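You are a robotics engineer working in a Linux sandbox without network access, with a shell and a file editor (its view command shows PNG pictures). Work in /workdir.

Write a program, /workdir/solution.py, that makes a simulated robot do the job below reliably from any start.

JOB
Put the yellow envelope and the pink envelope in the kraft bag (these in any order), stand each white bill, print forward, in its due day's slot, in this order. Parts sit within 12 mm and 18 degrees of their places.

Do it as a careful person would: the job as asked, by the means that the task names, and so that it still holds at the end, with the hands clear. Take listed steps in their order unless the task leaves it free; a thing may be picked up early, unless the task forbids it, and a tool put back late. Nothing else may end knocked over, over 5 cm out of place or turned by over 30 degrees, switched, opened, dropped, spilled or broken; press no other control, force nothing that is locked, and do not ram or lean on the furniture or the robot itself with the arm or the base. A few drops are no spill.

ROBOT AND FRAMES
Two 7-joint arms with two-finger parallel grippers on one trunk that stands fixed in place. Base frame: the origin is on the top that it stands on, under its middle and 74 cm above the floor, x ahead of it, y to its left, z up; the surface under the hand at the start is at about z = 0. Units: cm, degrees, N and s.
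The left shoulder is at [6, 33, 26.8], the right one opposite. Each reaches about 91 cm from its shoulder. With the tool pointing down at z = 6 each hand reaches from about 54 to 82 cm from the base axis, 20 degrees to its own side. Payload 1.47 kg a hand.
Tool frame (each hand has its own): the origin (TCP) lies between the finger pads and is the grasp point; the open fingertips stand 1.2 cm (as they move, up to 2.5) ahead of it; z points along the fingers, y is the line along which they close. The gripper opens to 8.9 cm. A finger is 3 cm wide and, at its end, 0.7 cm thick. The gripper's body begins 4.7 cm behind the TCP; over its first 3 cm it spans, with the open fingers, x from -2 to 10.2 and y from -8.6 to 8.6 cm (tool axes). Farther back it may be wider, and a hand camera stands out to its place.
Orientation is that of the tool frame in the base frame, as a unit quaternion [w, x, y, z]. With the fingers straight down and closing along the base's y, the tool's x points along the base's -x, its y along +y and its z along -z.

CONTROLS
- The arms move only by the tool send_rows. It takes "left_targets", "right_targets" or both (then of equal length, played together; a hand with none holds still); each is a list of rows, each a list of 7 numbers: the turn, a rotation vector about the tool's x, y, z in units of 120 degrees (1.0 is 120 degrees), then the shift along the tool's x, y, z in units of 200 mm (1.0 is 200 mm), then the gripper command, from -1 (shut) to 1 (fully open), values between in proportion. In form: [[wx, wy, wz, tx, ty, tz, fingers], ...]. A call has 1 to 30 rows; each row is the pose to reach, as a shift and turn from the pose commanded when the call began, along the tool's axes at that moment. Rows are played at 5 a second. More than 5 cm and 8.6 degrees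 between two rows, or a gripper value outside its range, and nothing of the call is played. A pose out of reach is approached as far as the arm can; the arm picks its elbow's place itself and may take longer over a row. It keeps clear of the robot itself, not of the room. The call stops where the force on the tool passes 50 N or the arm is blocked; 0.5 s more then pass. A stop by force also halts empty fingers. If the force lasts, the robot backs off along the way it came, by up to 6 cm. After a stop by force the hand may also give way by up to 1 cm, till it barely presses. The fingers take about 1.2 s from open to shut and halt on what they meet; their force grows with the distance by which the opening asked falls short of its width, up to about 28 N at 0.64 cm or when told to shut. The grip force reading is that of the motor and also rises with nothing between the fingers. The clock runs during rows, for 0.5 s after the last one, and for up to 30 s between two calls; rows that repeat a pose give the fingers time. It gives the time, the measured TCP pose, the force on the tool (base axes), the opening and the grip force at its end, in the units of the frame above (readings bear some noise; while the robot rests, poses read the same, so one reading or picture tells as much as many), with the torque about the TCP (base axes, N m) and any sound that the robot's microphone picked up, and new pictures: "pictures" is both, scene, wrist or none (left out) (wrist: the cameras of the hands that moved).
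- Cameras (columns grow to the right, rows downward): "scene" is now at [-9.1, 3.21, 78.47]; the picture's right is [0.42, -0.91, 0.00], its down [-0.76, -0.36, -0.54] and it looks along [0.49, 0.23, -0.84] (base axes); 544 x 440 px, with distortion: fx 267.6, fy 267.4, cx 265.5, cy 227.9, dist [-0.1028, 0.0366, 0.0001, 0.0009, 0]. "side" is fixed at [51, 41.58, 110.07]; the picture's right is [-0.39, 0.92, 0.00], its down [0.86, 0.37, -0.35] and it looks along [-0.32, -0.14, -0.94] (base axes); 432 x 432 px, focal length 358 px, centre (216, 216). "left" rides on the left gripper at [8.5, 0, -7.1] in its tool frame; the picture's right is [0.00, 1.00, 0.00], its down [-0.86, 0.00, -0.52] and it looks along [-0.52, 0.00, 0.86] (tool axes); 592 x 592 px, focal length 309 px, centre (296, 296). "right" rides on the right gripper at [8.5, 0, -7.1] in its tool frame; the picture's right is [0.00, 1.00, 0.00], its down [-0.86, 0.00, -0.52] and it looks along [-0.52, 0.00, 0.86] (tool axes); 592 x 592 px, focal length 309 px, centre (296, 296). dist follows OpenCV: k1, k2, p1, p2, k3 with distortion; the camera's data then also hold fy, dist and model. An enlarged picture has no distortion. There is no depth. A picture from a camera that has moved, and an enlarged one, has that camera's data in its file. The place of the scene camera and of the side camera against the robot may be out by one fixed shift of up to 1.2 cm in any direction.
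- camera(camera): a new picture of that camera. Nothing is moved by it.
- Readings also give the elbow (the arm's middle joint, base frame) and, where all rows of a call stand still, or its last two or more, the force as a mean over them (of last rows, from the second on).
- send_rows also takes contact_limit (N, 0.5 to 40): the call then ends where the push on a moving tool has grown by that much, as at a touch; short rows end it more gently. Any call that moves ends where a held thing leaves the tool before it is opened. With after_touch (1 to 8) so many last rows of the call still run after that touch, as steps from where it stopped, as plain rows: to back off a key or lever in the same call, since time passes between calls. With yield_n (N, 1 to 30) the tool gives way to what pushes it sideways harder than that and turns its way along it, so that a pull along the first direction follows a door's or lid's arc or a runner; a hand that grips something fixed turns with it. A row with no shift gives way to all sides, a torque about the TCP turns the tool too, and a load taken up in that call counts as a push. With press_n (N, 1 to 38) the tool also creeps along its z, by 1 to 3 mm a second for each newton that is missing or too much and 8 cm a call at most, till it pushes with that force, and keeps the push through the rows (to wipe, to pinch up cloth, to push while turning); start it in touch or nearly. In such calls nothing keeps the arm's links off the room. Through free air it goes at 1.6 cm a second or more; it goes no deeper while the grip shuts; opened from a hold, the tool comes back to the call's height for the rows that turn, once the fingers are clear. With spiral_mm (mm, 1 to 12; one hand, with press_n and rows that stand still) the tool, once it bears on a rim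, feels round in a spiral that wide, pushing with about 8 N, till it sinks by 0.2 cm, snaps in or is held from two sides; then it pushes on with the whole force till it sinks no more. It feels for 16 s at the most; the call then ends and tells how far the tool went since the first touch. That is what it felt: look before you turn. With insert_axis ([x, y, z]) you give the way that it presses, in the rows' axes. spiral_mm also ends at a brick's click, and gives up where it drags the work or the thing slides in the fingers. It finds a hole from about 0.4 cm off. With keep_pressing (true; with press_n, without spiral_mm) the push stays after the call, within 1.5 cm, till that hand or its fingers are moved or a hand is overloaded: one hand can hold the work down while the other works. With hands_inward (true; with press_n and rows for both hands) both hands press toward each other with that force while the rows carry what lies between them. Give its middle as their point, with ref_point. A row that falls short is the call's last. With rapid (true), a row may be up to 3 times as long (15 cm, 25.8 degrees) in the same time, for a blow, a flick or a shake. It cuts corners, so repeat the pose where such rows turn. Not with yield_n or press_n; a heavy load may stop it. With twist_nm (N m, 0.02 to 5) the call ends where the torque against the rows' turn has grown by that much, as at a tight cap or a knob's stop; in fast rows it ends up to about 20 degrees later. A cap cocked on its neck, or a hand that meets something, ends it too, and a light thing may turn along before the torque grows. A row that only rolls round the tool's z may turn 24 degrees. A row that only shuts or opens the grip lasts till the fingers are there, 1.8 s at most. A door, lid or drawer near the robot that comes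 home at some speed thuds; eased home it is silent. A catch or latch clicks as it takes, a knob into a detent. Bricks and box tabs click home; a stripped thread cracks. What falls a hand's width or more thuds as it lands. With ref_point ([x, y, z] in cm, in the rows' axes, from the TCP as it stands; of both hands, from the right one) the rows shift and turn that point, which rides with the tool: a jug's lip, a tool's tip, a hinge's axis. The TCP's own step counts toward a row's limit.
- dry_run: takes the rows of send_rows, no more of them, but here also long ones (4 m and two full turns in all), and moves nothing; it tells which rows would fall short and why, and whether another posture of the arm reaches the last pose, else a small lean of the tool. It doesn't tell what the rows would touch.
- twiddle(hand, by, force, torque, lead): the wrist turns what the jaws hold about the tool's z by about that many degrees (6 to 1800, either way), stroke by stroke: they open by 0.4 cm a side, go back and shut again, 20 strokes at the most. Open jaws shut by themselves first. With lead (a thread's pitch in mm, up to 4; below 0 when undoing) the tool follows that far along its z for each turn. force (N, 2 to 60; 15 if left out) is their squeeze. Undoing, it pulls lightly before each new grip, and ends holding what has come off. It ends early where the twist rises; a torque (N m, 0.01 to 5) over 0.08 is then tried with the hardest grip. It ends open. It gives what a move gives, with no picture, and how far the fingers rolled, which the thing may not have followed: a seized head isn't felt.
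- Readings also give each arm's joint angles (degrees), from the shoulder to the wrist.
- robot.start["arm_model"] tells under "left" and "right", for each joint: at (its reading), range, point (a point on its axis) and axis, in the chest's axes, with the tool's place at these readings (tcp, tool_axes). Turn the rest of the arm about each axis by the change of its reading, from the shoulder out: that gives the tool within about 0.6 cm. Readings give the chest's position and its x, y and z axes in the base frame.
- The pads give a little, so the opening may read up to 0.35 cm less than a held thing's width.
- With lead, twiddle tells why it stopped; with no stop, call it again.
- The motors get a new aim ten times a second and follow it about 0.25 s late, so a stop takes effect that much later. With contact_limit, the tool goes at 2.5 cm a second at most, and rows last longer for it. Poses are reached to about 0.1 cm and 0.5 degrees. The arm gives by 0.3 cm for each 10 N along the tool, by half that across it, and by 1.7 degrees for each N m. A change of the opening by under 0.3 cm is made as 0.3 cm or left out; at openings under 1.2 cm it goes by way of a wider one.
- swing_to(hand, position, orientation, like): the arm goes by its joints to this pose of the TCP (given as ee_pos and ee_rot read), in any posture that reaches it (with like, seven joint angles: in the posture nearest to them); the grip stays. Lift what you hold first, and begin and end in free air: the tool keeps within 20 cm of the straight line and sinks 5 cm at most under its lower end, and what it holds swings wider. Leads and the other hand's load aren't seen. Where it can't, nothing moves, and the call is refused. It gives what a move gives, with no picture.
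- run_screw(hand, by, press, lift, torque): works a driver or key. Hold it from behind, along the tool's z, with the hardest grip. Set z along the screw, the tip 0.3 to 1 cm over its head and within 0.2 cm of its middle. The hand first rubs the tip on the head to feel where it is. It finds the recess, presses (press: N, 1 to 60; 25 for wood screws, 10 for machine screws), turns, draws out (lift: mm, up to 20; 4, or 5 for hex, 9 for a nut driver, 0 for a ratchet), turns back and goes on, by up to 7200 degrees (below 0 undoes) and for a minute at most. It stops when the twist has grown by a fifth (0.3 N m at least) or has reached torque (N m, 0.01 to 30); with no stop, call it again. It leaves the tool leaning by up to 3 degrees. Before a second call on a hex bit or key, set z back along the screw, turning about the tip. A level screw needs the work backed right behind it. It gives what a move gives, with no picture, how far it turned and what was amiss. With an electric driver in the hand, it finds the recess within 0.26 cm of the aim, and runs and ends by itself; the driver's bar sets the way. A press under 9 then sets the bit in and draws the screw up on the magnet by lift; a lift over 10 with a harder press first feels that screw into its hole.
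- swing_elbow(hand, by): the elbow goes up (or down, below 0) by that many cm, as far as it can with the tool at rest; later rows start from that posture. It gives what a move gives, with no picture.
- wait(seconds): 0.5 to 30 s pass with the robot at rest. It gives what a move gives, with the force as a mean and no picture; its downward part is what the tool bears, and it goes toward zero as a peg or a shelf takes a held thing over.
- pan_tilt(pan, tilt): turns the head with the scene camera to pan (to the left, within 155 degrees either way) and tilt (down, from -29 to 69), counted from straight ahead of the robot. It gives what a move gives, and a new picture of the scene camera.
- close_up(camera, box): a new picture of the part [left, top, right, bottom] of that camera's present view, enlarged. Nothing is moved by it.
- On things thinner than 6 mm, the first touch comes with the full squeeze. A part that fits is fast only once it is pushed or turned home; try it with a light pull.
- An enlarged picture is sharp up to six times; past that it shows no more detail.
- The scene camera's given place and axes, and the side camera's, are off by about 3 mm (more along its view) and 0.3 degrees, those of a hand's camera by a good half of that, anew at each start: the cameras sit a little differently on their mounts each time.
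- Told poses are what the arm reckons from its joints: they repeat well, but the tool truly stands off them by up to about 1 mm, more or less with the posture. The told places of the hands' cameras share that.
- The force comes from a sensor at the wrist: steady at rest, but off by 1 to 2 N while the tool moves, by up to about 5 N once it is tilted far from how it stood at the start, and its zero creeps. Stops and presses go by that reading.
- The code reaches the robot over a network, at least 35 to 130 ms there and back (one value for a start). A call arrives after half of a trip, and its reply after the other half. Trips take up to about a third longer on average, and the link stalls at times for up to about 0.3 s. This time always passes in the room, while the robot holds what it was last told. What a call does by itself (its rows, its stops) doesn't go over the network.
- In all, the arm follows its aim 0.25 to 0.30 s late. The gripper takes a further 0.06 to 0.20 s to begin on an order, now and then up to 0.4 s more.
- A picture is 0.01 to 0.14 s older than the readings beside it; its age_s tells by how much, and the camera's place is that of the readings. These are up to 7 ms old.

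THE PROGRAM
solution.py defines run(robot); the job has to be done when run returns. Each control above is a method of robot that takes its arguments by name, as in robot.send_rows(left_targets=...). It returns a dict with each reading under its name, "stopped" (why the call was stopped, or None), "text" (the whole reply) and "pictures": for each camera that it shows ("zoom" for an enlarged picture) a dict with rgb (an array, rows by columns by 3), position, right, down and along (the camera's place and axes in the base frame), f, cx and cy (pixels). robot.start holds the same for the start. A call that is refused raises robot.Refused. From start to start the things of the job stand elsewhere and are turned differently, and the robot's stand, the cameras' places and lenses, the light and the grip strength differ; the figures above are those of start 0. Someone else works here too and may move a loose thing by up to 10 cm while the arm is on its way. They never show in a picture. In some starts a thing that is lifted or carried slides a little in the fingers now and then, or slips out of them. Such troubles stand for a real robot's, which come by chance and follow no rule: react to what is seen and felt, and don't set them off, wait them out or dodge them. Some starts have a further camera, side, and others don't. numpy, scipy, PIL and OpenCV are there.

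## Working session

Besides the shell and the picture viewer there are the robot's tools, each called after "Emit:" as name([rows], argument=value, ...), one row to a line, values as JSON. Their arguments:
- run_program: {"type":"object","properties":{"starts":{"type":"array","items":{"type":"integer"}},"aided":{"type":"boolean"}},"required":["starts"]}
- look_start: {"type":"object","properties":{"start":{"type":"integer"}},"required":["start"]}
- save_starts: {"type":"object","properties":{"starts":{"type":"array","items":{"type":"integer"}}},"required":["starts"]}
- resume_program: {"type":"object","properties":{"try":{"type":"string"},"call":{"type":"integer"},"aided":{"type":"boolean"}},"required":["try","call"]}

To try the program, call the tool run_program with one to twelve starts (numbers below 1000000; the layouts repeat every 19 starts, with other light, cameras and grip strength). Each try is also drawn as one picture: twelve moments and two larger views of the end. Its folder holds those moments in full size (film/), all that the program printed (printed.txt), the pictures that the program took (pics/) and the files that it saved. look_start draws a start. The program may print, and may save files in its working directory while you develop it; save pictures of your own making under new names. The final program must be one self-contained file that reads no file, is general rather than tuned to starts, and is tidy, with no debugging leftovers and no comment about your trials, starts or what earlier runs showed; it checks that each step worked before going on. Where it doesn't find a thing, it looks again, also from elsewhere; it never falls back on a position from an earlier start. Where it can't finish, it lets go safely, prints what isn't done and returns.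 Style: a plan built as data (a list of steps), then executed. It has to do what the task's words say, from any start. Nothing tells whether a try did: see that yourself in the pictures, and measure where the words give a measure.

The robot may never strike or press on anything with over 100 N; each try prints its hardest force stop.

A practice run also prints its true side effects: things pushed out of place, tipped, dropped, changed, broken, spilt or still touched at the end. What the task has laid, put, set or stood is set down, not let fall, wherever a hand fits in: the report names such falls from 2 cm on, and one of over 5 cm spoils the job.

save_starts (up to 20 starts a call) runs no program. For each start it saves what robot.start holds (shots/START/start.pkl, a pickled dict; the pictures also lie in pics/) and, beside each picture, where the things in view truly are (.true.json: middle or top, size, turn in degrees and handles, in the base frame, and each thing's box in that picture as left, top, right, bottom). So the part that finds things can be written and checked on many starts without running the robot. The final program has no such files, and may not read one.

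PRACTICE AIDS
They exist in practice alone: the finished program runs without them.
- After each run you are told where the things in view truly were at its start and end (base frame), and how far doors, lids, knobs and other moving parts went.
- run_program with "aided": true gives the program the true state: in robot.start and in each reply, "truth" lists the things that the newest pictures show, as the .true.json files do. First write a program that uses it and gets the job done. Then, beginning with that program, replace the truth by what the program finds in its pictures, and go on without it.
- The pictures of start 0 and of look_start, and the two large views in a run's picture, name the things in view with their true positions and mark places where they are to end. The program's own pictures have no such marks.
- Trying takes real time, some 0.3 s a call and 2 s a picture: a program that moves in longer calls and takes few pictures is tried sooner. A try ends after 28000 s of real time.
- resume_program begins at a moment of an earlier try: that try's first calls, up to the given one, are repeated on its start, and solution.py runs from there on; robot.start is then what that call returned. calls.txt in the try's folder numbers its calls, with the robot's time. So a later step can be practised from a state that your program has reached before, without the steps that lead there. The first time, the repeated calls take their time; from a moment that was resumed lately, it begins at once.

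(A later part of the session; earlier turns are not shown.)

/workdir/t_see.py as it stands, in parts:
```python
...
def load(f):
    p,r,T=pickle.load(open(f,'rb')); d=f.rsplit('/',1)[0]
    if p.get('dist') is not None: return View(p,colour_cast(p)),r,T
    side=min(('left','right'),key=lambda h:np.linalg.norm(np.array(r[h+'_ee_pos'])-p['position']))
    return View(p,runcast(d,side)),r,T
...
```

```bash
cd /workdir && cat src/b_see.py
```

```text
# ---------------------------------------------------------------- seeing

TABLE, TABLE_REACH = Place(36, -5), (25, 50, 40)
MOVED_REACH = (11, 11, 24)
MIRROR_SHIFTS = around(0.7, 0.01)
BLACK_LEVEL, PAD_SIDE = 8.0, 1.35


def ramp(values, low, high):
    return np.clip((values - low) / (high - low), 0, 1)


def colour_cast(picture):
    """A camera's gains for red, green and blue, from a picture that is mostly grey."""
    rgb = picture["rgb"] + BLACK_LEVEL
    return np.median(rgb / rgb[..., 1:2], axis=(0, 1))


class View:
    """A picture with its camera, and maps of what its pixels look like."""

    def __init__(self, picture, cast):
        self.picture = picture
        self.position = np.array(picture["position"], float)
        self.axes = np.array([picture["right"], picture["down"], picture["along"]], float)
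        self.rgb = np.float32((picture["rgb"] + BLACK_LEVEL) / cast)

    def pixels(self, points):
        return self.project((np.asarray(points) - self.position) @ self.axes.T)

    def project(self, seen):
        """Columns and rows of points that are given in the camera's axes."""
        camera = self.picture
        depth = np.maximum(seen[..., 2], 1)
        x, y = seen[..., 0] / depth, seen[..., 1] / depth
        if camera.get("dist") is not None:
            k1, k2, p1, p2, k3 = map(float, camera["dist"])
            r2 = x * x + y * y
            gain = 1 + r2 * (k1 + r2 * (k2 + r2 * k3))
            x, y = (x * gain + 2 * p1 * x * y + p2 * (r2 + 2 * x * x),
                    y * gain + 2 * p2 * x * y + p1 * (r2 + 2 * y * y))
        return x * camera["f"] + camera["cx"] - 0.5, y * camera.get("fy", camera["f"]) + camera["cy"] - 0.5

    @staticmethod
    def lookup(image, columns, rows):
        block = (columns.size // 1024 + 1, 1024)
        maps = [np.resize(values.astype(np.float32), block) for values in (columns, rows)]
        found = cv2.remap(image, *maps, cv2.INTER_LINEAR, borderMode=cv2.BORDER_REPLICATE)
        return found.reshape(-1, *image.shape[2:])[:columns.size].reshape(columns.shape + image.shape[2:])

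    def sample(self, image, points):
        """The values of a map at points of the base frame."""
        return self.lookup(image, *self.pixels(points))

    def box(self, points):
        """The part of the picture that holds the points."""
        columns, rows = self.pixels(points)
        height, width = self.rgb.shape[:2]
        corners = [columns.min(), rows.min(), columns.max(), rows.max()]
        return [int(value) for value in np.clip(corners, 0, [width, height, width, height])]

    @cached_property
    def light(self):
        return np.log(self.rgb[..., :2].mean(-1))

    @cached_property
    def pale(self):
        return np.log(self.rgb.min(-1))

    @cached_property
    def warm(self):
        """High on wood and kraft paper, also where yellow paper throws its light on them."""
        red, green, blue = cv2.split(cv2.GaussianBlur(self.rgb, (0, 0), 0.7))
        return ramp(np.log(red / blue), 0.2, 0.5) * ramp(np.log(red / green), -0.05, 0.07)

    @cached_property
    def brown(self):
        return self.warm * ramp(self.tint, -0.3, -0.2)

    @cached_property
    def tint(self):
        """Near 0.4 on pink paper, -0.7 on yellow paper and 0 on white, grey and brown."""
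        return np.log(cv2.GaussianBlur(self.rgb, (0, 0), 0.7)) @ np.float32([1, -2, 1])

    def paper(self, colour):
        """A map that is high on paper of this colour."""
        return {"white": self.light, "pink": self.tint, "yellow": -self.tint / 2}[colour]

    @cached_property
    def ridge(self):
        """Thin bright lines, such as the top edges of envelopes."""
        lines = cv2.morphologyEx(cv2.GaussianBlur(self.light, (0, 0), 0.6), cv2.MORPH_TOPHAT, np.ones((7, 7)))
        return ramp(lines, 0.03, 0.5)


def search(view, score, start, reach, step):
    """The place near start that scores best, and its score.

    reach and step are given along the thing's x and y and in yaw. score(read) rates many places at once;
    read(image, points) gives it, for each of them, the values of a map at the thing's points.
    """
    shifts = start.at(grid(around(reach[0], step[0]), around(reach[1], step[1]), [0]))
    origins = ((shifts - view.position) @ view.axes.T).astype(np.float32)[:, None]
    best = (start, -np.inf)
    for yaw in start.yaw + around(reach[2], step[2]):
        def read(image, points, axes=view.axes @ turn("z", yaw)):
            return view.lookup(image, *view.project(origins + (points @ axes.T).astype(np.float32)))
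        scores = score(read)
        if scores.max() > best[1]:
            best = (Place(*shifts[scores.argmax(), :2], yaw), float(scores.max()))
    return best


def narrow(view, score, start, reach, rounds=3):
    """Search ever more finely."""
    reach = np.array(reach, float)
    for _ in range(rounds):
        start, value = search(view, score, start, reach, reach / 5)
        reach /= 3
    return start, value


def outline(xs, ys, inset, count=12):
    """Points that lie by inset within the four sides of a rectangle."""
    along_x, along_y = np.linspace(xs[0] + 0.6, xs[1] - 0.6, count), np.linspace(ys[0] + 0.6, ys[1] - 0.6, count)
    return np.concatenate([grid([xs[0] + inset, xs[1] - inset], along_y, [0]),
                           grid(along_x, [ys[0] + inset, ys[1] - inset], [0])])


def contrast(image, xs, ys, lift, insets):
    """A score for search: how far the map is higher just within a rectangle than just without."""
    inner, outer = (lift(np.concatenate([outline(xs, ys, way * inset) for inset in insets])) for way in (1, -1))
    return lambda read: np.clip(read(image, inner) - read(image, outer), -1, 1).mean(1)


def on_rails(points):
    return points + np.outer(STRIP_Z + STRIP_SLOPE * points[:, 0], UP)


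def on_rim(points):
    return points + BAG_RIM * UP


def spot_organizer(view):
    """Roughly where on the table two white strips flank a brown rack, or None."""
    along = np.linspace(-9.5, 9.5, 6)
    strips = [on_rails(grid(along, [side * 13.9], [0])) for side in (-1, 1)]
    racks = [on_rails(grid(along, [side * 10.5], [0])) for side in (-1, 1)]
    beyond = on_rails(grid([-13.5, 13.5], [-13.9, 13.9], [0]))
    middle = on_rails(grid(along, [-5, 0, 5], [0]))
    pale = cv2.GaussianBlur(view.pale, (0, 0), 1.0)

    def score(read):
        value = read(view.brown, middle).mean(1)
        for strip, rack in zip(strips, racks):
            value = value * ramp(read(pale, strip) - read(pale, rack), 0, 1.2).mean(1)
        white = sum(read(pale, strip).mean(1) for strip in strips) / 2
        return value * (1 + ramp(white[:, None] - read(pale, beyond), 0, 0.5).mean(1)) / 2

    place, value = search(view, score, TABLE, TABLE_REACH, (1, 1, 6))
    return place if value > 0.5 else None


def fit_organizer(view, start):
    """The organizer's exact place by the outline of its left label strip, seen from above, or None."""
    def strip(*insets):
        return contrast(view.pale / 0.7, STRIP_X, STRIP_Y, on_rails, insets)

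    place, _ = search(view, strip(0.6), start, MOVED_REACH, (0.5, 0.5, 2.5))
    place, _ = narrow(view, strip(0.2, 0.5), place, (1, 1, 3), 1)
    place, value = narrow(view, strip(0.08, 0.2), place, (0.4, 0.4, 1.5))
    return place if value > 0.5 else None


def spot_bag(view):
    """Roughly where on the table a brown opening of the bag's size is, or None."""
    inside = np.concatenate([grid(np.linspace(-6, 6, 4), np.linspace(-12.5, 12.5, 6), [BAG_RIM]),
                             grid([-6.5, 6.5], np.linspace(-12.5, 12.5, 6), [5])])
    plain = ramp(cv2.blur(view.ridge, (9, 9)), 0.25, 0.1) * view.brown
    rim = contrast(view.brown, (-BAG_X, BAG_X), (-BAG_Y, BAG_Y), on_rim, [1.0])
    place, value = search(view, lambda read: read(plain, inside).mean(1) ** 2 * (1 + rim(read)) / 2,
                          TABLE, TABLE_REACH, (1, 1, 8))
    return place if value > 0.3 else None


def fit_bag(view, start):
    """The bag's exact place by its rim, seen from above, or None."""
    def rim(*insets):
        return contrast(view.brown, (-BAG_X, BAG_X), (-BAG_Y, BAG_Y), on_rim, insets)

    place, _ = search(view, rim(1.0), start, MOVED_REACH, (0.7, 0.7, 4))
    place, _ = narrow(view, rim(0.4, 1.0), place, (1.5, 1.5, 5), 1)
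    place, value = narrow(view, rim(0.15, 0.4), place, (0.7, 0.7, 2.5), 2)
    return place if value > 0.35 else None


def by_bag_wall(view, bag, way):
    """Whether a picture from within the bag shows its near wall (way 1) or far wall (way -1)."""
    wall = bag.at(grid([-way * BAG_X], np.arange(0, 10), np.arange(3, 8)))
    return view.sample(view.warm, wall).mean() > 0.4


def lies_in_bag(view, bag, colour):
    floor = bag.at(grid(around(6, 1), around(9, 1), [0.3]))
    return np.percentile(view.sample(view.paper(colour), floor), 65) > 0.18


def edge_strength(view, edge):
    """How clearly, from 0 to 1, a top edge shows close to where it is expected."""
    across = around(0.4, 0.05)
    points = edge.at(across, around(11, 0.75))
    paper = view.sample(view.ridge, points) * ramp(view.sample(view.brown, points), 0.5, 0.1)
    return paper.reshape(len(across), -1).mean(1).max()


def miscount(view, holder, compartments):
    """By how many compartments the envelopes stand farther back than this place of the holder says."""
    strengths = {k: edge_strength(view, holder_edge(holder, k)) for k in range(-4, COMPARTMENTS + 4)}
    return max(range(-4, 5), key=lambda shift: sum(strengths[k + shift] for k in compartments) + 0.25 * (shift == 0))


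def fit_holder(view, start, compartments, organizer):
    """The holder's place by the top edges of the envelopes in these compartments, or None."""
    ridge = view.ridge.copy()
    rack = np.transpose(view.pixels(organizer.at(grid([-12, 12], [-13, 13], [5, 15])))).astype(np.int32)
    cv2.fillConvexPoly(ridge, cv2.convexHull(rack), 0)

    def edges(image, count):
        along = np.linspace(-LENGTH / 2 + 0.6, LENGTH / 2 - 0.6, count)
        points = np.concatenate([holder_edge(Place(0, 0), k).at([0], along) for k in compartments])
        return lambda read: read(image, points).mean(1)

    place, _ = search(view, edges(cv2.GaussianBlur(ridge, (0, 0), 1.2), 8), start, (21, 12, 40), (0.3, 1.5, 2))
    place, _ = narrow(view, edges(ridge, 40), place, (0.5, 2, 2))
    place = place.shifted(x=HOLDER_PITCH * miscount(view, place, compartments))
    place, value = narrow(view, edges(ridge, 40), place, (0.5, 2, 2))
    return place if value > 0.5 else None


def edge_profile(view, edge, colour, along):
    """How far a top edge stands out from what is on both sides of it, at these points along it."""
    profile = -np.inf
    for image in (view.light, view.paper(colour)):
        middle, front, back = (gaussian_filter1d(view.sample(image, edge.at([x], along)), 2) for x in (0, -0.3, 0.3))
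        profile = np.maximum(profile, middle - np.maximum(front, back))
    return profile


def trace_edge(view, edge):
    """A top edge, seen edge-on from above, moved across and turned onto the brightest line close by."""
    middle, front, back = (grid([x], np.linspace(-8, 10.5, 40), [edge.height]) for x in (0, -0.25, 0.25))

    def standing_out(read):
        line, before, behind = (read(view.light, points) for points in (middle, front, back))
        return (np.clip(line - np.maximum(before, behind), -0.1, 0.4) + 0.2 * (2 * line - before - behind)).mean(1)

    place, _ = search(view, standing_out, edge.place, (0.9, 0, 3), (0.05, 1, 0.3))
    soft = cv2.GaussianBlur(view.light, (0, 0), 1.0)
    place, _ = search(view, lambda read: read(soft, middle).mean(1), place, (0.1, 0, 0.4), (0.02, 1, 0.1))
    return replace(edge, place=place)


def fit_top_edge(view, edge, colour):
    """The traced top edge if it is of paper and shows along its length, or None."""
    edge, along = trace_edge(view, edge), np.arange(-8, 10, 0.025)
    shown = ramp(edge_profile(view, edge, colour, along), 0.03, 0.13)
    wooden = np.median(view.sample(view.brown, edge.at([0], along))) > 0.15
    return edge if shown.mean() > 0.75 and not wooden else None


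def fit_left_end(view, edge, colour):
    """A top edge corrected along its length by where its left end shows, or None."""
    along = LENGTH / 2 + around(2.4, 0.025)
    profile = edge_profile(view, edge, colour, along)
    shown = ramp(profile, 0.03, 0.13)
    end = along[np.cumsum(shown - 0.5).argmax()]
    close = np.flatnonzero((along > end - 0.4) & (along < end + 0.1))
    end = along[close[np.gradient(profile)[close].argmin()]]
    if abs(end - LENGTH / 2) > 1.4:
        return None
    drop = shown[(along > end - 1) & (along < end)].mean() - shown[(along > end) & (along < end + 0.8)].mean()
    return replace(edge, place=edge.place.shifted(y=end - LENGTH / 2)) if drop > 0.5 else None


def mirror_scores(view, position, axes):
    """How well the fingers in a wrist picture mirror each other about each of MIRROR_SHIFTS."""
    across = around(3.5, 0.01)
    patch = view.sample(view.light, position + grid([1.5], across, np.arange(-1.5, 2.6, 0.05)) @ axes.T)
    patch = patch.reshape(len(across), -1)
    dark = np.median(patch[(abs(across) > 0.7) & (abs(across) < 1.1)])
    edges = np.gradient(cv2.GaussianBlur(ramp(patch, dark + 0.3, dark + 0.7), (0, 0), 2), axis=0)
    offsets = np.arange(15, 270)
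    middles = np.searchsorted(across, MIRROR_SHIFTS - 0.005)
    return np.array([-np.sum(edges[middle + offsets] * edges[middle - offsets]) for middle in middles])


def depth_held(view, position, axes):
    """How far below its top edge an envelope is held, by where that edge vanishes between the dark pads."""
    across, depths = around(0.4, 0.05), np.arange(-2.0, 0.9, 0.02)
    patch = view.sample(view.light, position + grid([PAD_SIDE], across, -depths) @ axes.T).reshape(len(across), -1)
    return depths[np.gradient(gaussian_filter1d(patch.max(0), 4)).argmin()]


def tell_colours(view, edges):
    """The colours of the envelopes with these top edges, seen from the front; most of them are white."""
    faces = np.array([edge.at([-0.1], around(10, 0.5), [0.4, 0.8]) for edge in edges])
    tints = np.median(view.sample(view.tint, faces), axis=1)
    tints -= np.median(tints)
    return ["pink" if tint > max(0.1, tints.max() / 2) else "yellow" if tint < min(-0.2, tints.min() / 2) else "white"
            for tint in tints]


def date_patch(edge):
    """The part of a bill's face where the line with its due day ends, in rows and columns as it reads."""
    along, below = np.arange(-2.5, -9.2, -INK_STEP), np.arange(-0.8, 3.0, INK_STEP)
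    return edge.at([-0.1], along, below).reshape(len(along), len(below), 3).swapaxes(0, 1)


def red_ink(view, patch):
    red, green, _ = cv2.split(view.sample(view.rgb, patch))
    paper = cv2.blur(cv2.dilate(green, np.ones((21, 21))), (21, 21))
    shade = np.median(red / green)
    return ramp(np.minimum((red / shade - green) * 2.5, paper - green) / paper, 0.1, 1)


def day_scores(view, edge):
    """How well each day of the month matches the number that ends the red line on a bill."""
    ink = red_ink(view, date_patch(edge))
    tall = round(DIGIT_HEIGHT / INK_STEP)
    top = np.convolve(ink.sum(1), np.ones(tall), "valid").argmax()
    line = np.pad(ink, tall)[top + tall - 8:top + 2 * tall + 8]
    marked = np.flatnonzero(line[8:-8].mean(0) > 0.2 * line[8:-8].mean(0).max())
    scores = np.zeros(LAST_DAY_OF_SLOT[-1])
    if len(marked) < tall:
        return scores
    line = cv2.GaussianBlur(line, (0, 0), 1.5)
    for index in range(len(scores)):
        glyphs = np.hstack([DIGITS[int(digit)] for digit in str(index + 1)])
        for scale in (0.94, 1.0, 1.07):
            size = scale * tall / glyphs.shape[0]
            shape = np.pad(cv2.resize(glyphs, None, fx=size, fy=size), ((4, 4), (round(0.35 * tall), 6)))
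            window = line[:, max(0, marked[-1] - shape.shape[1]):marked[-1] + 22]
            match = cv2.matchTemplate(window, cv2.GaussianBlur(shape, (0, 0), 2.0), cv2.TM_CCOEFF_NORMED)
            scores[index] = max(scores[index], match.max())
    return scores
```

```bash
cd /workdir && cat src/c_act.py
```

```text
# ---------------------------------------------------------------- moving

FULL_OPENING, NARROW, SHUT = 8.9, 0.75, 0.0
TRAVEL_Z = 31.0
ROWS_PER_CALL, ROW_SHIFT, ROW_TURN = 18, 4.5, 8.0
SHOULDERS = {"left": Place(6, 33), "right": Place(6, -33)}


class Trouble(Exception):
    """A step didn't work."""


class Hand:
    """One arm with its gripper and its camera. A pose is a position and the tool's axes."""

    def __init__(self, robot, side):
        self.robot, self.side = robot, side
        self.reading = robot.start
        self.cast = colour_cast(robot.start["pictures"][side])
        self.opening = FULL_OPENING
        self.symmetry = np.zeros(len(MIRROR_SHIFTS))

    @property
    def position(self):
        return np.array(self.reading[f"{self.side}_ee_pos"], float)

    @property
    def axes(self):
        w, x, y, z = self.reading[f"{self.side}_ee_rot"]
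        return Rotation.from_quat([x, y, z, w]).as_matrix()

    @property
    def holds(self):
        return self.opening == SHUT and self.reading[f"{self.side}_gripper_width"] > 0.05

    def distance_to(self, place):
        return np.hypot(place.x - SHOULDERS[self.side].x, place.y - SHOULDERS[self.side].y)

    def play(self, states, **options):
        """Send one row for each position, axes and opening; tells whether the call ran to its end."""
        rows = [[*Rotation.from_matrix(self.axes.T @ axes).as_rotvec(degrees=True) / 120,
                 *self.axes.T @ (position - self.position) / 20, 2 * opening / FULL_OPENING - 1]
                for position, axes, opening in states]
        self.reading = self.robot.send_rows(**{f"{self.side}_targets": np.array(rows).tolist()}, **options)
        self.opening = states[-1][2]
        return not self.reading["stopped"]

    def glide(self, *poses, **options):
        """Go through the poses in straight lines and come to rest; tells whether nothing stopped the hand."""
        states, position, axes = [], self.position, self.axes
        for goal, goal_axes in poses:
            spin = Rotation.from_matrix(axes.T @ goal_axes).as_rotvec(degrees=True)
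            count = int(max(np.linalg.norm(goal - position) / ROW_SHIFT, np.linalg.norm(spin) / ROW_TURN)) + 1
            states += [(position + share * (goal - position),
                        axes @ Rotation.from_rotvec(share * spin, degrees=True).as_matrix(), self.opening)
                       for share in np.arange(1, count + 1) / count]
            position, axes = goal, goal_axes
        states.append(states[-1])
        return all(self.play(states[first:first + ROWS_PER_CALL], **options)
                   for first in range(0, len(states), ROWS_PER_CALL))

    def move(self, *poses, slack=1.0):
        """Go through free air, to within slack of the last pose."""
        if not self.glide(*poses):
            raise Trouble(f"the {self.side} hand was stopped: {self.reading['stopped']}")
        if np.linalg.norm(self.position - poses[-1][0]) > slack:
            raise Trouble(f"the {self.side} hand fell short of its goal")

    def feel(self, pose, force):
        """Go slowly toward the pose until something is touched; tells how far the hand stays from it."""
        self.glide(pose, contact_limit=force)
        return np.linalg.norm(self.position - pose[0])

    def grip(self, opening):
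        if opening != self.opening:
            self.play([(self.position, self.axes, opening)])

    def rise(self):
        """Draw back along the fingers, gently at first, to where all things pass under a held envelope."""
        if self.position[2] < TRAVEL_Z - 4:
            back = self.axes[:, 2] / self.axes[2, 2]
            self.move(*[(self.position + height * back, self.axes) for height in (1.5, 3, TRAVEL_Z - self.position[2])])

    def swing(self, position, axes, posture):
        x, y, z, w = Rotation.from_matrix(axes).as_quat().tolist()
        self.reading = self.robot.swing_to(hand=self.side, position=position, orientation=[w, x, y, z], like=posture)
        if np.linalg.norm(self.position - position) > 2:
            raise Trouble(f"the {self.side} hand didn't get to its starting pose")

    def look(self, box=None):
        """A picture, whole or enlarged. The fingers in it tell how far the camera sits off the middle."""
        if box is None:
            view = View(self.robot.camera(camera=self.side)["pictures"][self.side], self.cast)
            if self.opening == NARROW:
                self.symmetry += mirror_scores(view, self.position, self.axes)
        else:
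            view = View(self.robot.close_up(camera=self.side, box=box)["pictures"]["zoom"], self.cast)
        view.position -= MIRROR_SHIFTS[self.symmetry.argmax()] * self.axes[:, 1]
        return view


# ---------------------------------------------------------------- the job

# Where each hand starts, and the joint angles that keep its elbow up.
STARTING_POSES = {"right": ([36, -24, 42], [12, -29, 3, 112, 1, 97, -75]),
                  "left": ([32, 30, 42], [-9, -39, 9, 118, 5, 100, 89])}

# From where things are looked at; each list is tried in turn. The hand's points are given in the thing's place.
HEAD_TURNS = [(8, 56), (-12, 60), (28, 60), (8, 44)]
ORGANIZER_VANTAGES = [(0, 4, TRAVEL_Z), (0, 4, 42), (-5, 0, 38), (5, 7, 38)]
BAG_VANTAGES = [(0, 2, 42), (0, 4, 47), (-5, 1, 45), (5, 1, 45)]
HOLDER_VANTAGES = [(0, 0.5, 42), (-8, -3, 45), (8, -3, 45)]
READING_VANTAGES = [(-14, 0, 39), (-12, -3, 40), (-14, -2, 42)]
EDGE_VANTAGES = [(1.5, 28), (0.5, 32), (1.5, 36)]

# Where the bag is far from the left hand, that hand passes envelopes to the right one by way of this slot.
RELAY_SLOT = 1

# How far below its top edge an envelope is held, and how it leans on its way into a slot.
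GRASP_DEPTH, ENTRY_LEAN = 0.6, 7.0

# Laying an envelope down in the bag: its foot rests by one wall while its top sinks back on a finger.
# The rows are its lean, its foot's distance from the bag's middle, the opening, the tool's lean and
# how far the fingertips reach past its top.
LAY_DOWN = [(26, 45, 60, 72, 80), (6.7, 7.3, 7.8, 8.1, 8.2), (1.3, 3, 4, 4.5, 4.5), (22, 17, 8, 3, 0),
            (2.2, 2.0, 1.7, 1.2, 0.8)]


def lay_down_states(bag, way):
    states = []
    for lean in np.linspace(28, 79, 21):
        foot, opening, tool_lean, overlap = (np.interp(lean, LAY_DOWN[0], row) for row in LAY_DOWN[1:])
        top = bag.at([-way * foot, 0, 0]) + HEIGHT * bag.upward(way * lean)
        axes = bag.tool(way * tool_lean)
        fingertips = 2.5 - 0.016 * opening ** 2
        states.append((top + axes @ [0, -way * opening / 2, overlap - fingertips], axes, opening))
    return states + [(bag.at([-way * 0.3, 0, z]), axes, opening) for z in (5, 7, 7)]


@dataclass
class Envelope:
    """One piece of mail. where is "holder", "slot" or "bag": the place to look for it if no hand has it."""
    colour: str
    compartment: int
    day: int = 0
    where: str = "holder"

    @property
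    def slot(self):
        return int(np.searchsorted(LAST_DAY_OF_SLOT, self.day)) if self.day else RELAY_SLOT

    def __str__(self):
        return f"bill due on day {self.day}" if self.day else f"{self.colour} envelope"


class Desk:
    """The robot's hands, what it knows about the things before it, and the steps of the job."""

    def __init__(self, robot):
        self.robot = robot
        self.left, self.right = Hand(robot, "left"), Hand(robot, "right")
        self.organizer = self.bag = self.holder = None
        self.mail = []
        self.last_taken = None

    # Finding things

    def raise_hands(self):
        for hand in (self.right, self.left):
            position, posture = STARTING_POSES[hand.side]
            hand.swing(position, Place(0, 0).tool(), posture)
            hand.grip(NARROW)

    def survey(self):
        """Spot the organizer and the bag with the head camera."""
        for pan, tilt in HEAD_TURNS:
            picture = self.robot.pan_tilt(pan=pan, tilt=tilt)["pictures"]["scene"]
            view = View(picture, colour_cast(picture))
            self.organizer = self.organizer or spot_organizer(view)
            self.bag = self.bag or spot_bag(view)
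            if self.organizer and self.bag:
                return
        raise Trouble("the bag isn't in view" if self.organizer else "the organizer isn't in view")

    @staticmethod
    def home_in(hand, name, place, vantages, fit):
        """Hover over a thing and follow it until it shows where it was expected; gives its place."""
        for vantage in vantages:
            for _ in range(3):
                hand.move((place.at(vantage), place.tool()), slack=4)
                found = fit(hand.look(), place)
                if found is None:
                    break
                if found.gap(place) < 2:
                    return found
                place = found
        raise Trouble(f"the {name} can't be found")

    def find_organizer(self, hand):
        self.organizer = self.home_in(hand, "organizer", self.organizer, ORGANIZER_VANTAGES, fit_organizer)

    def find_bag(self, hand):
        self.bag = self.home_in(hand, "bag", self.bag, BAG_VANTAGES, fit_bag)

    def filled_compartments(self):
        taken = {envelope.compartment for envelope in self.mail if envelope.where != "holder"}
        return [k for k in range(COMPARTMENTS) if k not in taken]

    def find_holder(self):
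        """Search where the holder was last seen, or else to the left of the organizer."""
        self.holder = self.home_in(
            self.left, "letter holder", self.holder or self.organizer.shifted(2, 33), HOLDER_VANTAGES,
            lambda view, start: fit_holder(view, start, self.filled_compartments(), self.organizer))

    def read_mail(self):
        """Tell the coloured envelopes from the bills and read the due days, from more sides while in doubt."""
        self.find_holder()
        edges = [holder_edge(self.holder, k) for k in range(COMPARTMENTS)]
        readings = []
        for vantage in READING_VANTAGES:
            self.left.move((self.holder.at(vantage), self.holder.tool()))
            view = self.left.look()
            colours = tell_colours(view, edges)
            if colours.count("yellow") != 1 or colours.count("pink") != 1:
                continue
            adverts = [Envelope(colour, k) for k, colour in enumerate(colours) if colour != "white"]
            bills = [k for k, colour in enumerate(colours) if colour == "white"]
            reading = []
            for group in np.array_split(bills, 3):
                close = self.left.look(view.box(np.concatenate([date_patch(edges[k]) for k in group])))
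                reading += [day_scores(close, edges[k]) for k in group]
            readings.append(reading)
            scores = np.mean(readings, axis=0)
            second, best = np.sort(scores)[:, -2:].T
            if best.min() > 0.7 and ((best - second).min() > 0.02 or vantage == READING_VANTAGES[-1]):
                self.mail = adverts + [Envelope("white", k, int(day) + 1) for k, day in zip(bills, scores.argmax(1))]
                return
        raise Trouble("the mail can't be read")

    @staticmethod
    def sight(hand, edge, fit):
        """Look down an envelope's plane, from several heights if need be; gives its top edge or None."""
        for along, z in EDGE_VANTAGES:
            hand.move(edge.grasp(z - edge.height, along))
            found = fit(hand.look(), edge)
            if found:
                return found
        return None

    def sight_in_holder(self, envelope):
        def fit(view, edge):
            if miscount(view, self.holder, self.filled_compartments()):
                return None
            edge = fit_top_edge(view, edge, envelope.colour)
            return edge and fit_left_end(view, edge, envelope.colour)

        return self.sight(self.left, holder_edge(self.holder, envelope.compartment), fit)

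    def sight_in_slot(self, hand, envelope):
        """Look for it leaning back, then upright, then forward unless another envelope leans there."""
        crowded = any(other.where == "slot" and other.slot == envelope.slot - 1 for other in self.mail)
        for behind in (TOP_BEHIND, 0.3) if crowded else (TOP_BEHIND, 0.3, -TOP_BEHIND):
            edge = self.sight(hand, slot_edge(self.organizer, envelope.slot, behind),
                              lambda view, expected: fit_top_edge(view, expected, envelope.colour))
            if edge:
                top = self.organizer.local(edge.place.at([0, 0, 0]))
                return replace(edge, lean=lean_in_slot(top[0] - SLOT_X[envelope.slot]))
        return None

    def stands(self, envelope):
        edge = self.sight_in_slot(self.left, envelope)
        return edge is not None and edge.lean > -5

    def find_edge(self, hand, envelope):
        if envelope.where == "holder":
            edge = self.sight_in_holder(envelope)
            if edge is None:
                self.find_holder()
                edge = self.sight_in_holder(envelope)
        else:
            self.find_organizer(hand)
            edge = self.sight_in_slot(hand, envelope)
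        if edge is None:
            raise Trouble(f"the {envelope} isn't in the {envelope.where}")
        return edge

    # Taking and setting down

    def make_room(self, hand, place):
        """Have the other hand wait well to the side of where this one is going to work."""
        if hand is self.left:
            other, position = self.right, np.array([36, min(-24, place.y - 30), 40])
        else:
            other, position = self.left, np.array([32, max(30, place.y + 30), 34])
        if np.linalg.norm(other.position - position) > 3:
            other.move((position, Place(0, 0).tool()))

    def take(self, hand, envelope):
        """Pinch an envelope by the middle of its top edge and lift it out of the holder or its slot."""
        for _ in range(2):
            hand.rise()
            edge = self.find_edge(hand, envelope)
            hand.move(edge.grasp(11), edge.grasp(5.5))
            view = hand.look()
            if trace_edge(view, edge).place.gap(edge.place) < 0.35:
                break
        else:
            edge = fit_top_edge(view, edge, envelope.colour) or edge
            hand.move(edge.grasp(5.5))
        if hand.feel(edge.grasp(-GRASP_DEPTH), 4) > 1.5:
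            raise Trouble(f"the fingers don't get down around the {envelope}")
        self.last_taken = envelope
        hand.grip(SHUT)
        hand.rise()
        if not hand.holds:
            raise Trouble(f"the {envelope} isn't in the fingers")

    @staticmethod
    def lower_into(hand, edge):
        """Lower the held envelope into the slot under this edge until it touches; tells whether it is down."""
        slot, floor = edge.place.shifted(x=-TOP_BEHIND), edge.height - TOP_ABOVE

        def pose(z):
            return slot.at([(z - floor - PIVOT) * np.tan(np.radians(ENTRY_LEAN)), 0, z]), slot.tool(ENTRY_LEAN)

        hand.rise()
        hand.move(pose(TRAVEL_Z))
        hand.move(pose(floor + 19.5), pose(floor + 17))
        hand.feel(pose(floor + 7.5), 3)
        return hand.position[2] < floor + HEIGHT + 3

    def stand_in_slot(self, hand, envelope):
        self.find_organizer(hand)
        envelope.where = "slot"
        if not any(self.lower_into(hand, slot_edge(self.organizer.shifted(y=aside), envelope.slot))
                   for aside in (0, 0.4, -0.4)):
            raise Trouble(f"the {envelope} doesn't go into its slot")
        hand.grip(NARROW)
        hand.rise()

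    def lay_in_bag(self, hand, envelope, way):
        """Bring the envelope's foot down by the bag's near wall (way 1) or far wall (way -1) and ease it flat.

        The foot stops just short of the floor, since a push on the floor shifts the light bag.
        """
        lean = way * LAY_DOWN[3][0]

        def foot_at(z, depth=GRASP_DEPTH):
            return self.bag.at([-way * 6.4, 0, z]) + (HEIGHT - depth) * self.bag.upward(lean), self.bag.tool(lean)

        self.find_bag(hand)
        envelope.where = "bag"
        hand.move(foot_at(20))
        short = hand.feel(foot_at(3), 3)
        view = hand.look()
        if short > 0.6 or not by_bag_wall(view, self.bag, way):
            raise Trouble(f"the {envelope} doesn't go into the bag")
        depth = min(depth_held(view, hand.position, hand.axes), GRASP_DEPTH)
        if not hand.glide(foot_at(0.5, depth), contact_limit=3):
            hand.move((hand.position + 0.6 * UP, hand.axes))
        hand.play([(hand.position, hand.axes, LAY_DOWN[2][0])] + lay_down_states(self.bag, way))
        hand.grip(NARROW)
        hand.rise()

    # Whole steps, each of which can be tried again after trouble

    def file(self, envelope):
        """Stand an envelope in its slot with the left hand and see that it stands there."""
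        self.make_room(self.left, self.organizer)
        if not self.left.holds:
            if envelope.where == "slot" and self.stands(envelope):
                return
            self.take(self.left, envelope)
        self.stand_in_slot(self.left, envelope)
        if not self.stands(envelope):
            raise Trouble(f"the {envelope} doesn't stand in its slot")

    def discard(self, hand, envelope, way):
        """Lay an envelope in the bag and see that it lies there."""
        self.make_room(hand, self.bag if hand is self.left else self.organizer)
        if envelope.where != "bag" and not hand.holds:
            self.take(hand, envelope)
        if hand.holds:
            self.lay_in_bag(hand, envelope, way)
        self.find_bag(hand)
        if not lies_in_bag(hand.look(), self.bag, envelope.colour):
            raise Trouble(f"the {envelope} doesn't lie in the bag")

    def check_bills(self):
        """See that all bills still stand in their slots, and stand any that doesn't anew."""
        self.find_organizer(self.left)
        view = self.left.look()
        for bill in self.mail:
            if bill.day and edge_strength(view, slot_edge(self.organizer, bill.slot)) < 0.3:
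                self.file(bill)

    def back_off(self):
        """Lift both hands clear, and ready the empty ones for the next pinch."""
        for hand in (self.left, self.right):
            hand.rise()
            if hand.opening != FULL_OPENING and not hand.holds:
                hand.grip(NARROW)

    def let_go(self):
        """Put a held envelope back where the hand got it, and leave the hands clear."""
        for hand in (self.left, self.right):
            if hand.holds:
                envelope = self.last_taken
                self.lower_into(hand, holder_edge(self.holder, envelope.compartment) if hand is self.left
                                else slot_edge(self.organizer, envelope.slot))
                hand.grip(NARROW)
                hand.rise()


# ---------------------------------------------------------------- the plan

ATTEMPTS = 3


def looking_plan(desk):
    """Steps are tuples of a description, an action and its arguments."""
    return [("raise the hands", desk.raise_hands),
            ("find the organizer and the bag", desk.survey),
            ("find the mail and read it", desk.read_mail)]


def sorting_plan(desk):
    adverts = [envelope for envelope in desk.mail if not envelope.day]
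    bills = sorted((envelope for envelope in desk.mail if envelope.day), key=lambda bill: bill.day)
    hand = desk.left if desk.left.distance_to(desk.bag) < desk.right.distance_to(desk.organizer) else desk.right
    plan = []
    # The two envelopes go down by opposite walls, so that their nudges to the bag cancel.
    for envelope, way in zip(adverts, (1, -1)):
        if hand is desk.right:
            plan.append((f"pass the {envelope} to the right hand", desk.file, envelope))
        plan.append((f"put the {envelope} in the bag", desk.discard, hand, envelope, way))
    plan += [(f"stand the {bill} in its slot", desk.file, bill) for bill in bills]
    return plan + [("check the bills", desk.check_bills)]


def attempt(desk, description, action, *arguments):
    try:
        desk.back_off()
        action(*arguments)
        return True
    except (Trouble, desk.robot.Refused) as trouble:
        print(f"Trying to {description}: {trouble}")
        return False


def execute(desk, plan):
    """Do the steps in their order; gives the descriptions of those that aren't done."""
    for index, step in enumerate(plan):
        if not any(attempt(desk, *step) for _ in range(ATTEMPTS)):
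            return [description for description, *_ in plan[index:]]
    return []


def run(robot):
    desk = Desk(robot)
    undone = execute(desk, looking_plan(desk))
    undone = undone + ["sort the mail"] if undone else execute(desk, sorting_plan(desk))
    undone += execute(desk, [("let go and leave the hands clear", desk.let_go)])
    print("Not done: " + "; ".join(undone) if undone else "The mail is sorted.")
```

```bash
cd /workdir && cat mkends.py && cat t24.py && cat t_see.py && python3 -c "
import pickle,numpy as np
D=pickle.load(open('my/ends.pkl','rb'))
print(len(D), D[0].keys(), D[0]['P'].shape)
"
```

```text
from t_see import *
import os
TR={}
for s in sorted(int(x) for x in os.listdir('shots')):
    for f in glob.glob(f'shots/{s}/pics/*.true.json'):
        t=json.load(open(f)); t=t['things'] if isinstance(t,dict) else t
        for x in t:
            if x['name'] in NAMES: TR.setdefault(s%19,{}).setdefault(x['name'],x)
D=[]
for d in sorted(glob.glob('runs/01[34]_*')+glob.glob('runs/02[0678]_*')+glob.glob('runs/02[9]_*')+glob.glob('runs/03*')):
    L=int(d.split('start')[1])%19; T=TR[L]; edges=[Edge(tedge(T[n]),HOLDER_FIRST_TOP+.4*k,10) for k,n in enumerate(NAMES)]
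    for f in sorted(glob.glob(d+'/pics/*_left.json'))[1:]:
        j=json.load(open(f)); p=np.array(j['position'])
        for k,e in enumerate(edges):
            A=e.place.tool(10); loc=(p-e.at([0],[0])[0])@A
            if abs(loc[1])<.75 and 7<loc[0]<11.5 and abs(np.dot(j['along'],A[:,1]))<.04:
                v=pic(f[:-5]); t=fit_top_edge(v,e,col(NAMES[k]))
                if t is None: print('no edge',f,k); continue
                along=LENGTH/2+around(3,.025); c=col(NAMES[k])
                P=np.array([[v.sample(im,t.at([x],along)) for x in around(.5,.05)] for im in (v.light,v.paper(c))])
                r=fit_left_end(v,t,c)
                D.append(dict(f=f[:-5],k=k,near=-loc[2]<16,edge=t,P=P,old=err(r and r.place,e.place)[1],c=c))
pickle.dump([{**x,'edge':(x['edge'].place.x,x['edge'].place.y,x['edge'].place.yaw,x['edge'].height)} for x in D],open('my/ends.pkl','wb'))
for near in (0,1):
    o=np.array([x['old'] for x in D if x['near']==near]); print(near,len(o),np.isnan(o).sum(),np.nanstd(o),np.sort(abs(o[~np.isnan(o)]))[-8:])
from t_see import *
d='runs/028_start2001/pics/'
true=Place(30.1,29.7,20).shifted(x=5.25*np.sin(np.radians(10)))
ims=[]
for n in ('224','226','229'):
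    v=pic(d+n+'_left'); e=Edge(true,HOLDER_FIRST_TOP+.8,10); e=trace_edge(v,e)
    r=fit_left_end(v,e,'white'); print(n,err(e.place,true),err(r and r.place,true))
    along=LENGTH/2+around(2.4,.2); print(edge_profile(v,e,'white',LENGTH/2+around(2.4,.025))[::8])
    c,rr=[int(x[0]) for x in v.pixels(e.at([0],[LENGTH/2]))]
    a=np.pad(v.picture['rgb'],((60,60),(60,60),(0,0)))[rr+60-50:rr+60+50,c+60-40:c+60+40]; ims.append(cv2.resize(a,None,fx=7,fy=7,interpolation=cv2.INTER_NEAREST))
Image.fromarray(np.hstack(ims)).save('my/m.png')
import pickle,glob,sys,time,json
exec(open('src/a_head.py').read()+open('src/b_see.py').read()+open('src/c_act.py').read())
np.set_printoptions(linewidth=220,precision=2,suppress=True)
def load(f):
    p,r,T=pickle.load(open(f,'rb')); d=f.rsplit('/',1)[0]
    if p.get('dist') is not None: return View(p,colour_cast(p)),r,T
    side=min(('left','right'),key=lambda h:np.linalg.norm(np.array(r[h+'_ee_pos'])-p['position']))
    return View(p,runcast(d,side)),r,T
from PIL import Image
from functools import lru_cache
@lru_cache(None)
def runcast(d,side): return colour_cast({'rgb':np.array(Image.open(f'{d}/pics/000_{side}.png').convert('RGB'))})
def pic(path,side=None):
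    j=json.load(open(path+'.json')); j['rgb']=np.array(Image.open(path+'.png').convert('RGB')); cam=side or path.rsplit('_',1)[1]
    return View(j,colour_cast(j) if cam=='scene' else runcast(path.rsplit('/',2)[0],'left' if cam=='zoom' else cam))
def tplace(t): return Place(t['centre'][0],t['centre'][1],t.get('yaw',-90)+90)
def tbag(T):
    t=T['kraft bag']; y=t.get('yaw',0); return Place(*t['centre'][:2],y-90*round(y/90))
def tedge(t):
    pl=tplace(t); return pl.shifted(x=5.25*np.sin(np.radians(t['tilt'])))
def tholder(T):
    P=[tedge(T[n]).shifted(x=-2.2*(k-5)) for k,n in enumerate(NAMES)]
    return Place(np.mean([p.x for p in P]),np.mean([p.y for p in P]),P[0].yaw)
NAMES=['yellow envelope','pink envelope']+[n+' bill' for n in 'gas water cable rent insurance power phone gym dentist'.split()]
DAYS=[0,0,20,9,28,1,23,15,5,16,11]
def err(a,t): return np.r_[t.local([a.x,a.y,0])[:2],a.yaw-t.yaw].round(2) if a else np.full(3,np.nan)
RUNS=sorted(glob.glob('runs/008_*')+glob.glob('runs/012_*'))
def files(tag): return [f for d in RUNS for f in sorted(glob.glob(f'{d}/*_{tag}.pkl'))]
def one(d,tag): return (sorted(glob.glob(f'{d}/*_{tag}.pkl'))+[None])[0]
def col(n): return 'white' if 'bill' in n else n.split()[0]
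675 dict_keys(['f', 'k', 'near', 'edge', 'P', 'old', 'c']) (2, 21, 241)
```

```bash
cd /workdir && cat > t25.py <<'EOF'
import pickle,numpy as np,cv2
from PIL import Image
D=[x for x in pickle.load(open('my/ends.pkl','rb')) if not x['near']]
rng=np.random.default_rng(0)
idx=[i for i,x in enumerate(D) if not abs(x['old'])<.6]+list(rng.choice(len(D),58,replace=False))
T=[]
for i in idx:
    P=D[i]['P'][0]; a=np.clip((P-P.min())/(np.ptp(P)),0,1)*255
    a=cv2.resize(a.astype(np.uint8),(360,60),interpolation=cv2.INTER_LINEAR); a=cv2.cvtColor(a,cv2.COLOR_GRAY2RGB)
    o=D[i]['old']
    if not np.isnan(o): c=int(180+o*60); a[:8,c]=(255,0,0)
    a[-8:,180]=(0,255,0)
    cv2.putText(a,f"{i} k{D[i]['k']} {np.ptp(P):.1f}",(2,12),0,.4,(255,255,0),1)
    T.append(np.pad(a,((2,2),(2,2),(0,0))))
Image.fromarray(np.vstack([np.hstack(T[r*4:r*4+4]) for r in range(15)])).save('my/m.png')
EOF
python3 t25.py
```

```text
(no output)
```

View /workdir/my/m.png

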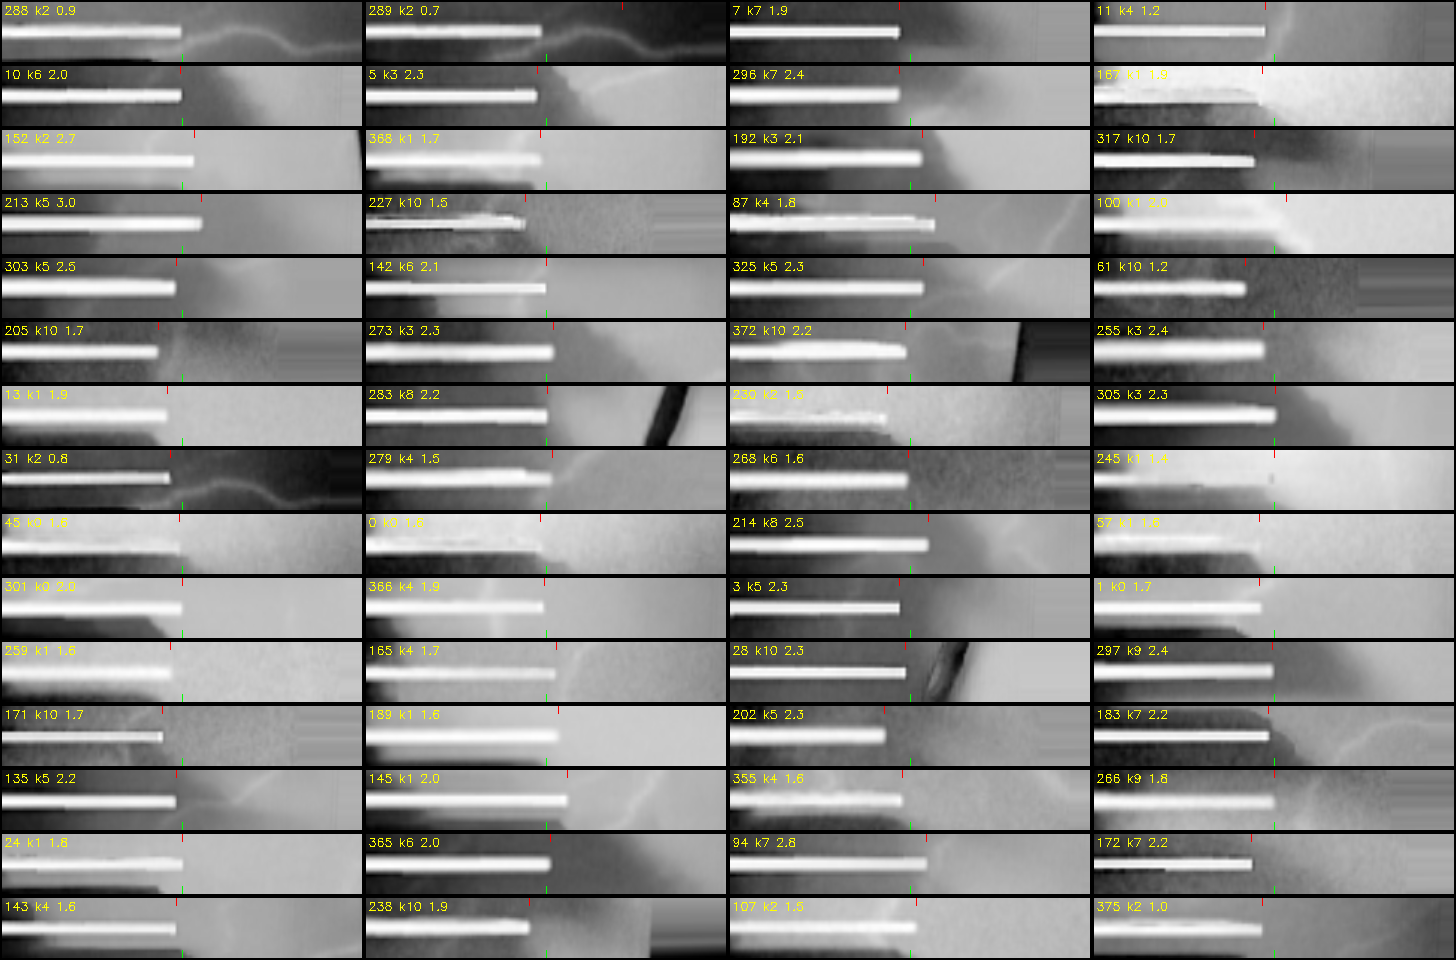

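```bash
cd /workdir && cat > t26.py <<'EOF'
import pickle,numpy as np
from scipy.ndimage import gaussian_filter1d as g
np.set_printoptions(linewidth=200,precision=2,suppress=True)
D=[x for x in pickle.load(open('my/ends.pkl','rb')) if not x['near']]
S=np.arange(-120,121)*.025
def ramp(v,a,b): return np.clip((v-a)/(b-a),0,1)
def prof(x):
    P=g(x['P'],2,axis=-1); return (P[:,10]-np.maximum(P[:,4],P[:,16])).max(0)
def old(x):
    p=prof(x)[24:-24]; s=S[24:-24]; sh=ramp(p,.03,.13); e=s[np.cumsum(sh-.5).argmax()]
    c=np.flatnonzero((s>e-.4)&(s<e+.1)); return s[c[np.gradient(p)[c].argmin()]]
def drop(x,w=2):
    P=g(x['P'][:,10],w,axis=-1); d=-np.gradient(P,axis=-1).min(0)
    return d
def A(x):
    d=drop(x); m=abs(S)<=1.8; return S[m][d[m].argmax()]
def B(x):
    d=np.minimum(drop(x),-np.gradient(prof(x))); m=abs(S)<=1.8; return S[m][d[m].argmax()]
def C(x,sh=False):
    p=prof(x); d=np.minimum(drop(x),-np.gradient(p)); m=np.flatnonzero(abs(S)<=1.8)
    before=np.array([np.median(p[i-40:i]) for i in m]); after=np.array([np.median(p[i:i+32]) for i in m])
    w=np.clip(1-np.clip(after,0,None)/np.clip(before,.03,None),0,1)*ramp(before,.03,.13)
    v=d[m]*w**2
    if sh:
        i=v.argmax(); far=abs(m-m[i])>12
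        return S[m][i],v[i],v[far].max()/v[i],before[i],after[i],w[i]
    return S[m][v.argmax()]
for f in (old,A,B,C):
    r=np.array([f(x) for x in D]); o=np.argsort(-abs(r))[:8]; print(f.__name__,r.std().round(3),r[o],o)
R=np.array([C(x,1) for x in D]); print(np.percentile(R,[0,1,5,50,95,99,100],axis=0))
o=np.argsort(-R[:,2])[:8]; print(o,R[o])
EOF
python3 t26.py
```

```text
old 0.249 [ 1.58  1.3   0.5   0.5   0.5  -0.48  0.48  0.48] [288 289  86  84 220  61 153  81]
A 0.271 [ 1.8   1.78  1.55  0.5   0.5   0.5   0.48 -0.48] [283 372  26  84 220  86  97  61]
B 0.225 [ 0.5   0.5   0.5  -0.48  0.48  0.48  0.48  0.48] [ 86  84 220  61  97  95 153  81]
C 0.225 [ 0.5   0.5   0.5  -0.48  0.48  0.48  0.48  0.48] [ 86  84 220  61  97  95 153  81]
[[-0.48  0.02  0.    0.12 -0.34  0.76]
 [-0.41  0.02  0.    0.16 -0.25  0.89]
 [-0.33  0.03  0.    0.22 -0.18  0.97]
 [-0.03  0.13  0.02  0.84 -0.01  1.  ]
 [ 0.35  0.23  0.1   1.38  0.02  1.  ]
 [ 0.48  0.26  0.22  1.5   0.05  1.  ]
 [ 0.5   0.27  0.72  1.57  0.08  1.  ]]
[ 41  45 165 289 377 324 335 210] [[ 0.38  0.02  0.72  0.21  0.05  0.77]
 [-0.03  0.02  0.4   0.18  0.    0.98]
 [ 0.15  0.05  0.3   0.32  0.    0.99]
 [-0.08  0.04  0.24  0.35  0.08  0.76]
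 [ 0.    0.05  0.22  0.31 -0.01  1.  ]
 [ 0.23  0.02  0.17  0.23 -0.    1.  ]
 [ 0.    0.02  0.17  0.2   0.    1.  ]
 [-0.3   0.08  0.16  0.75  0.01  0.99]]
```

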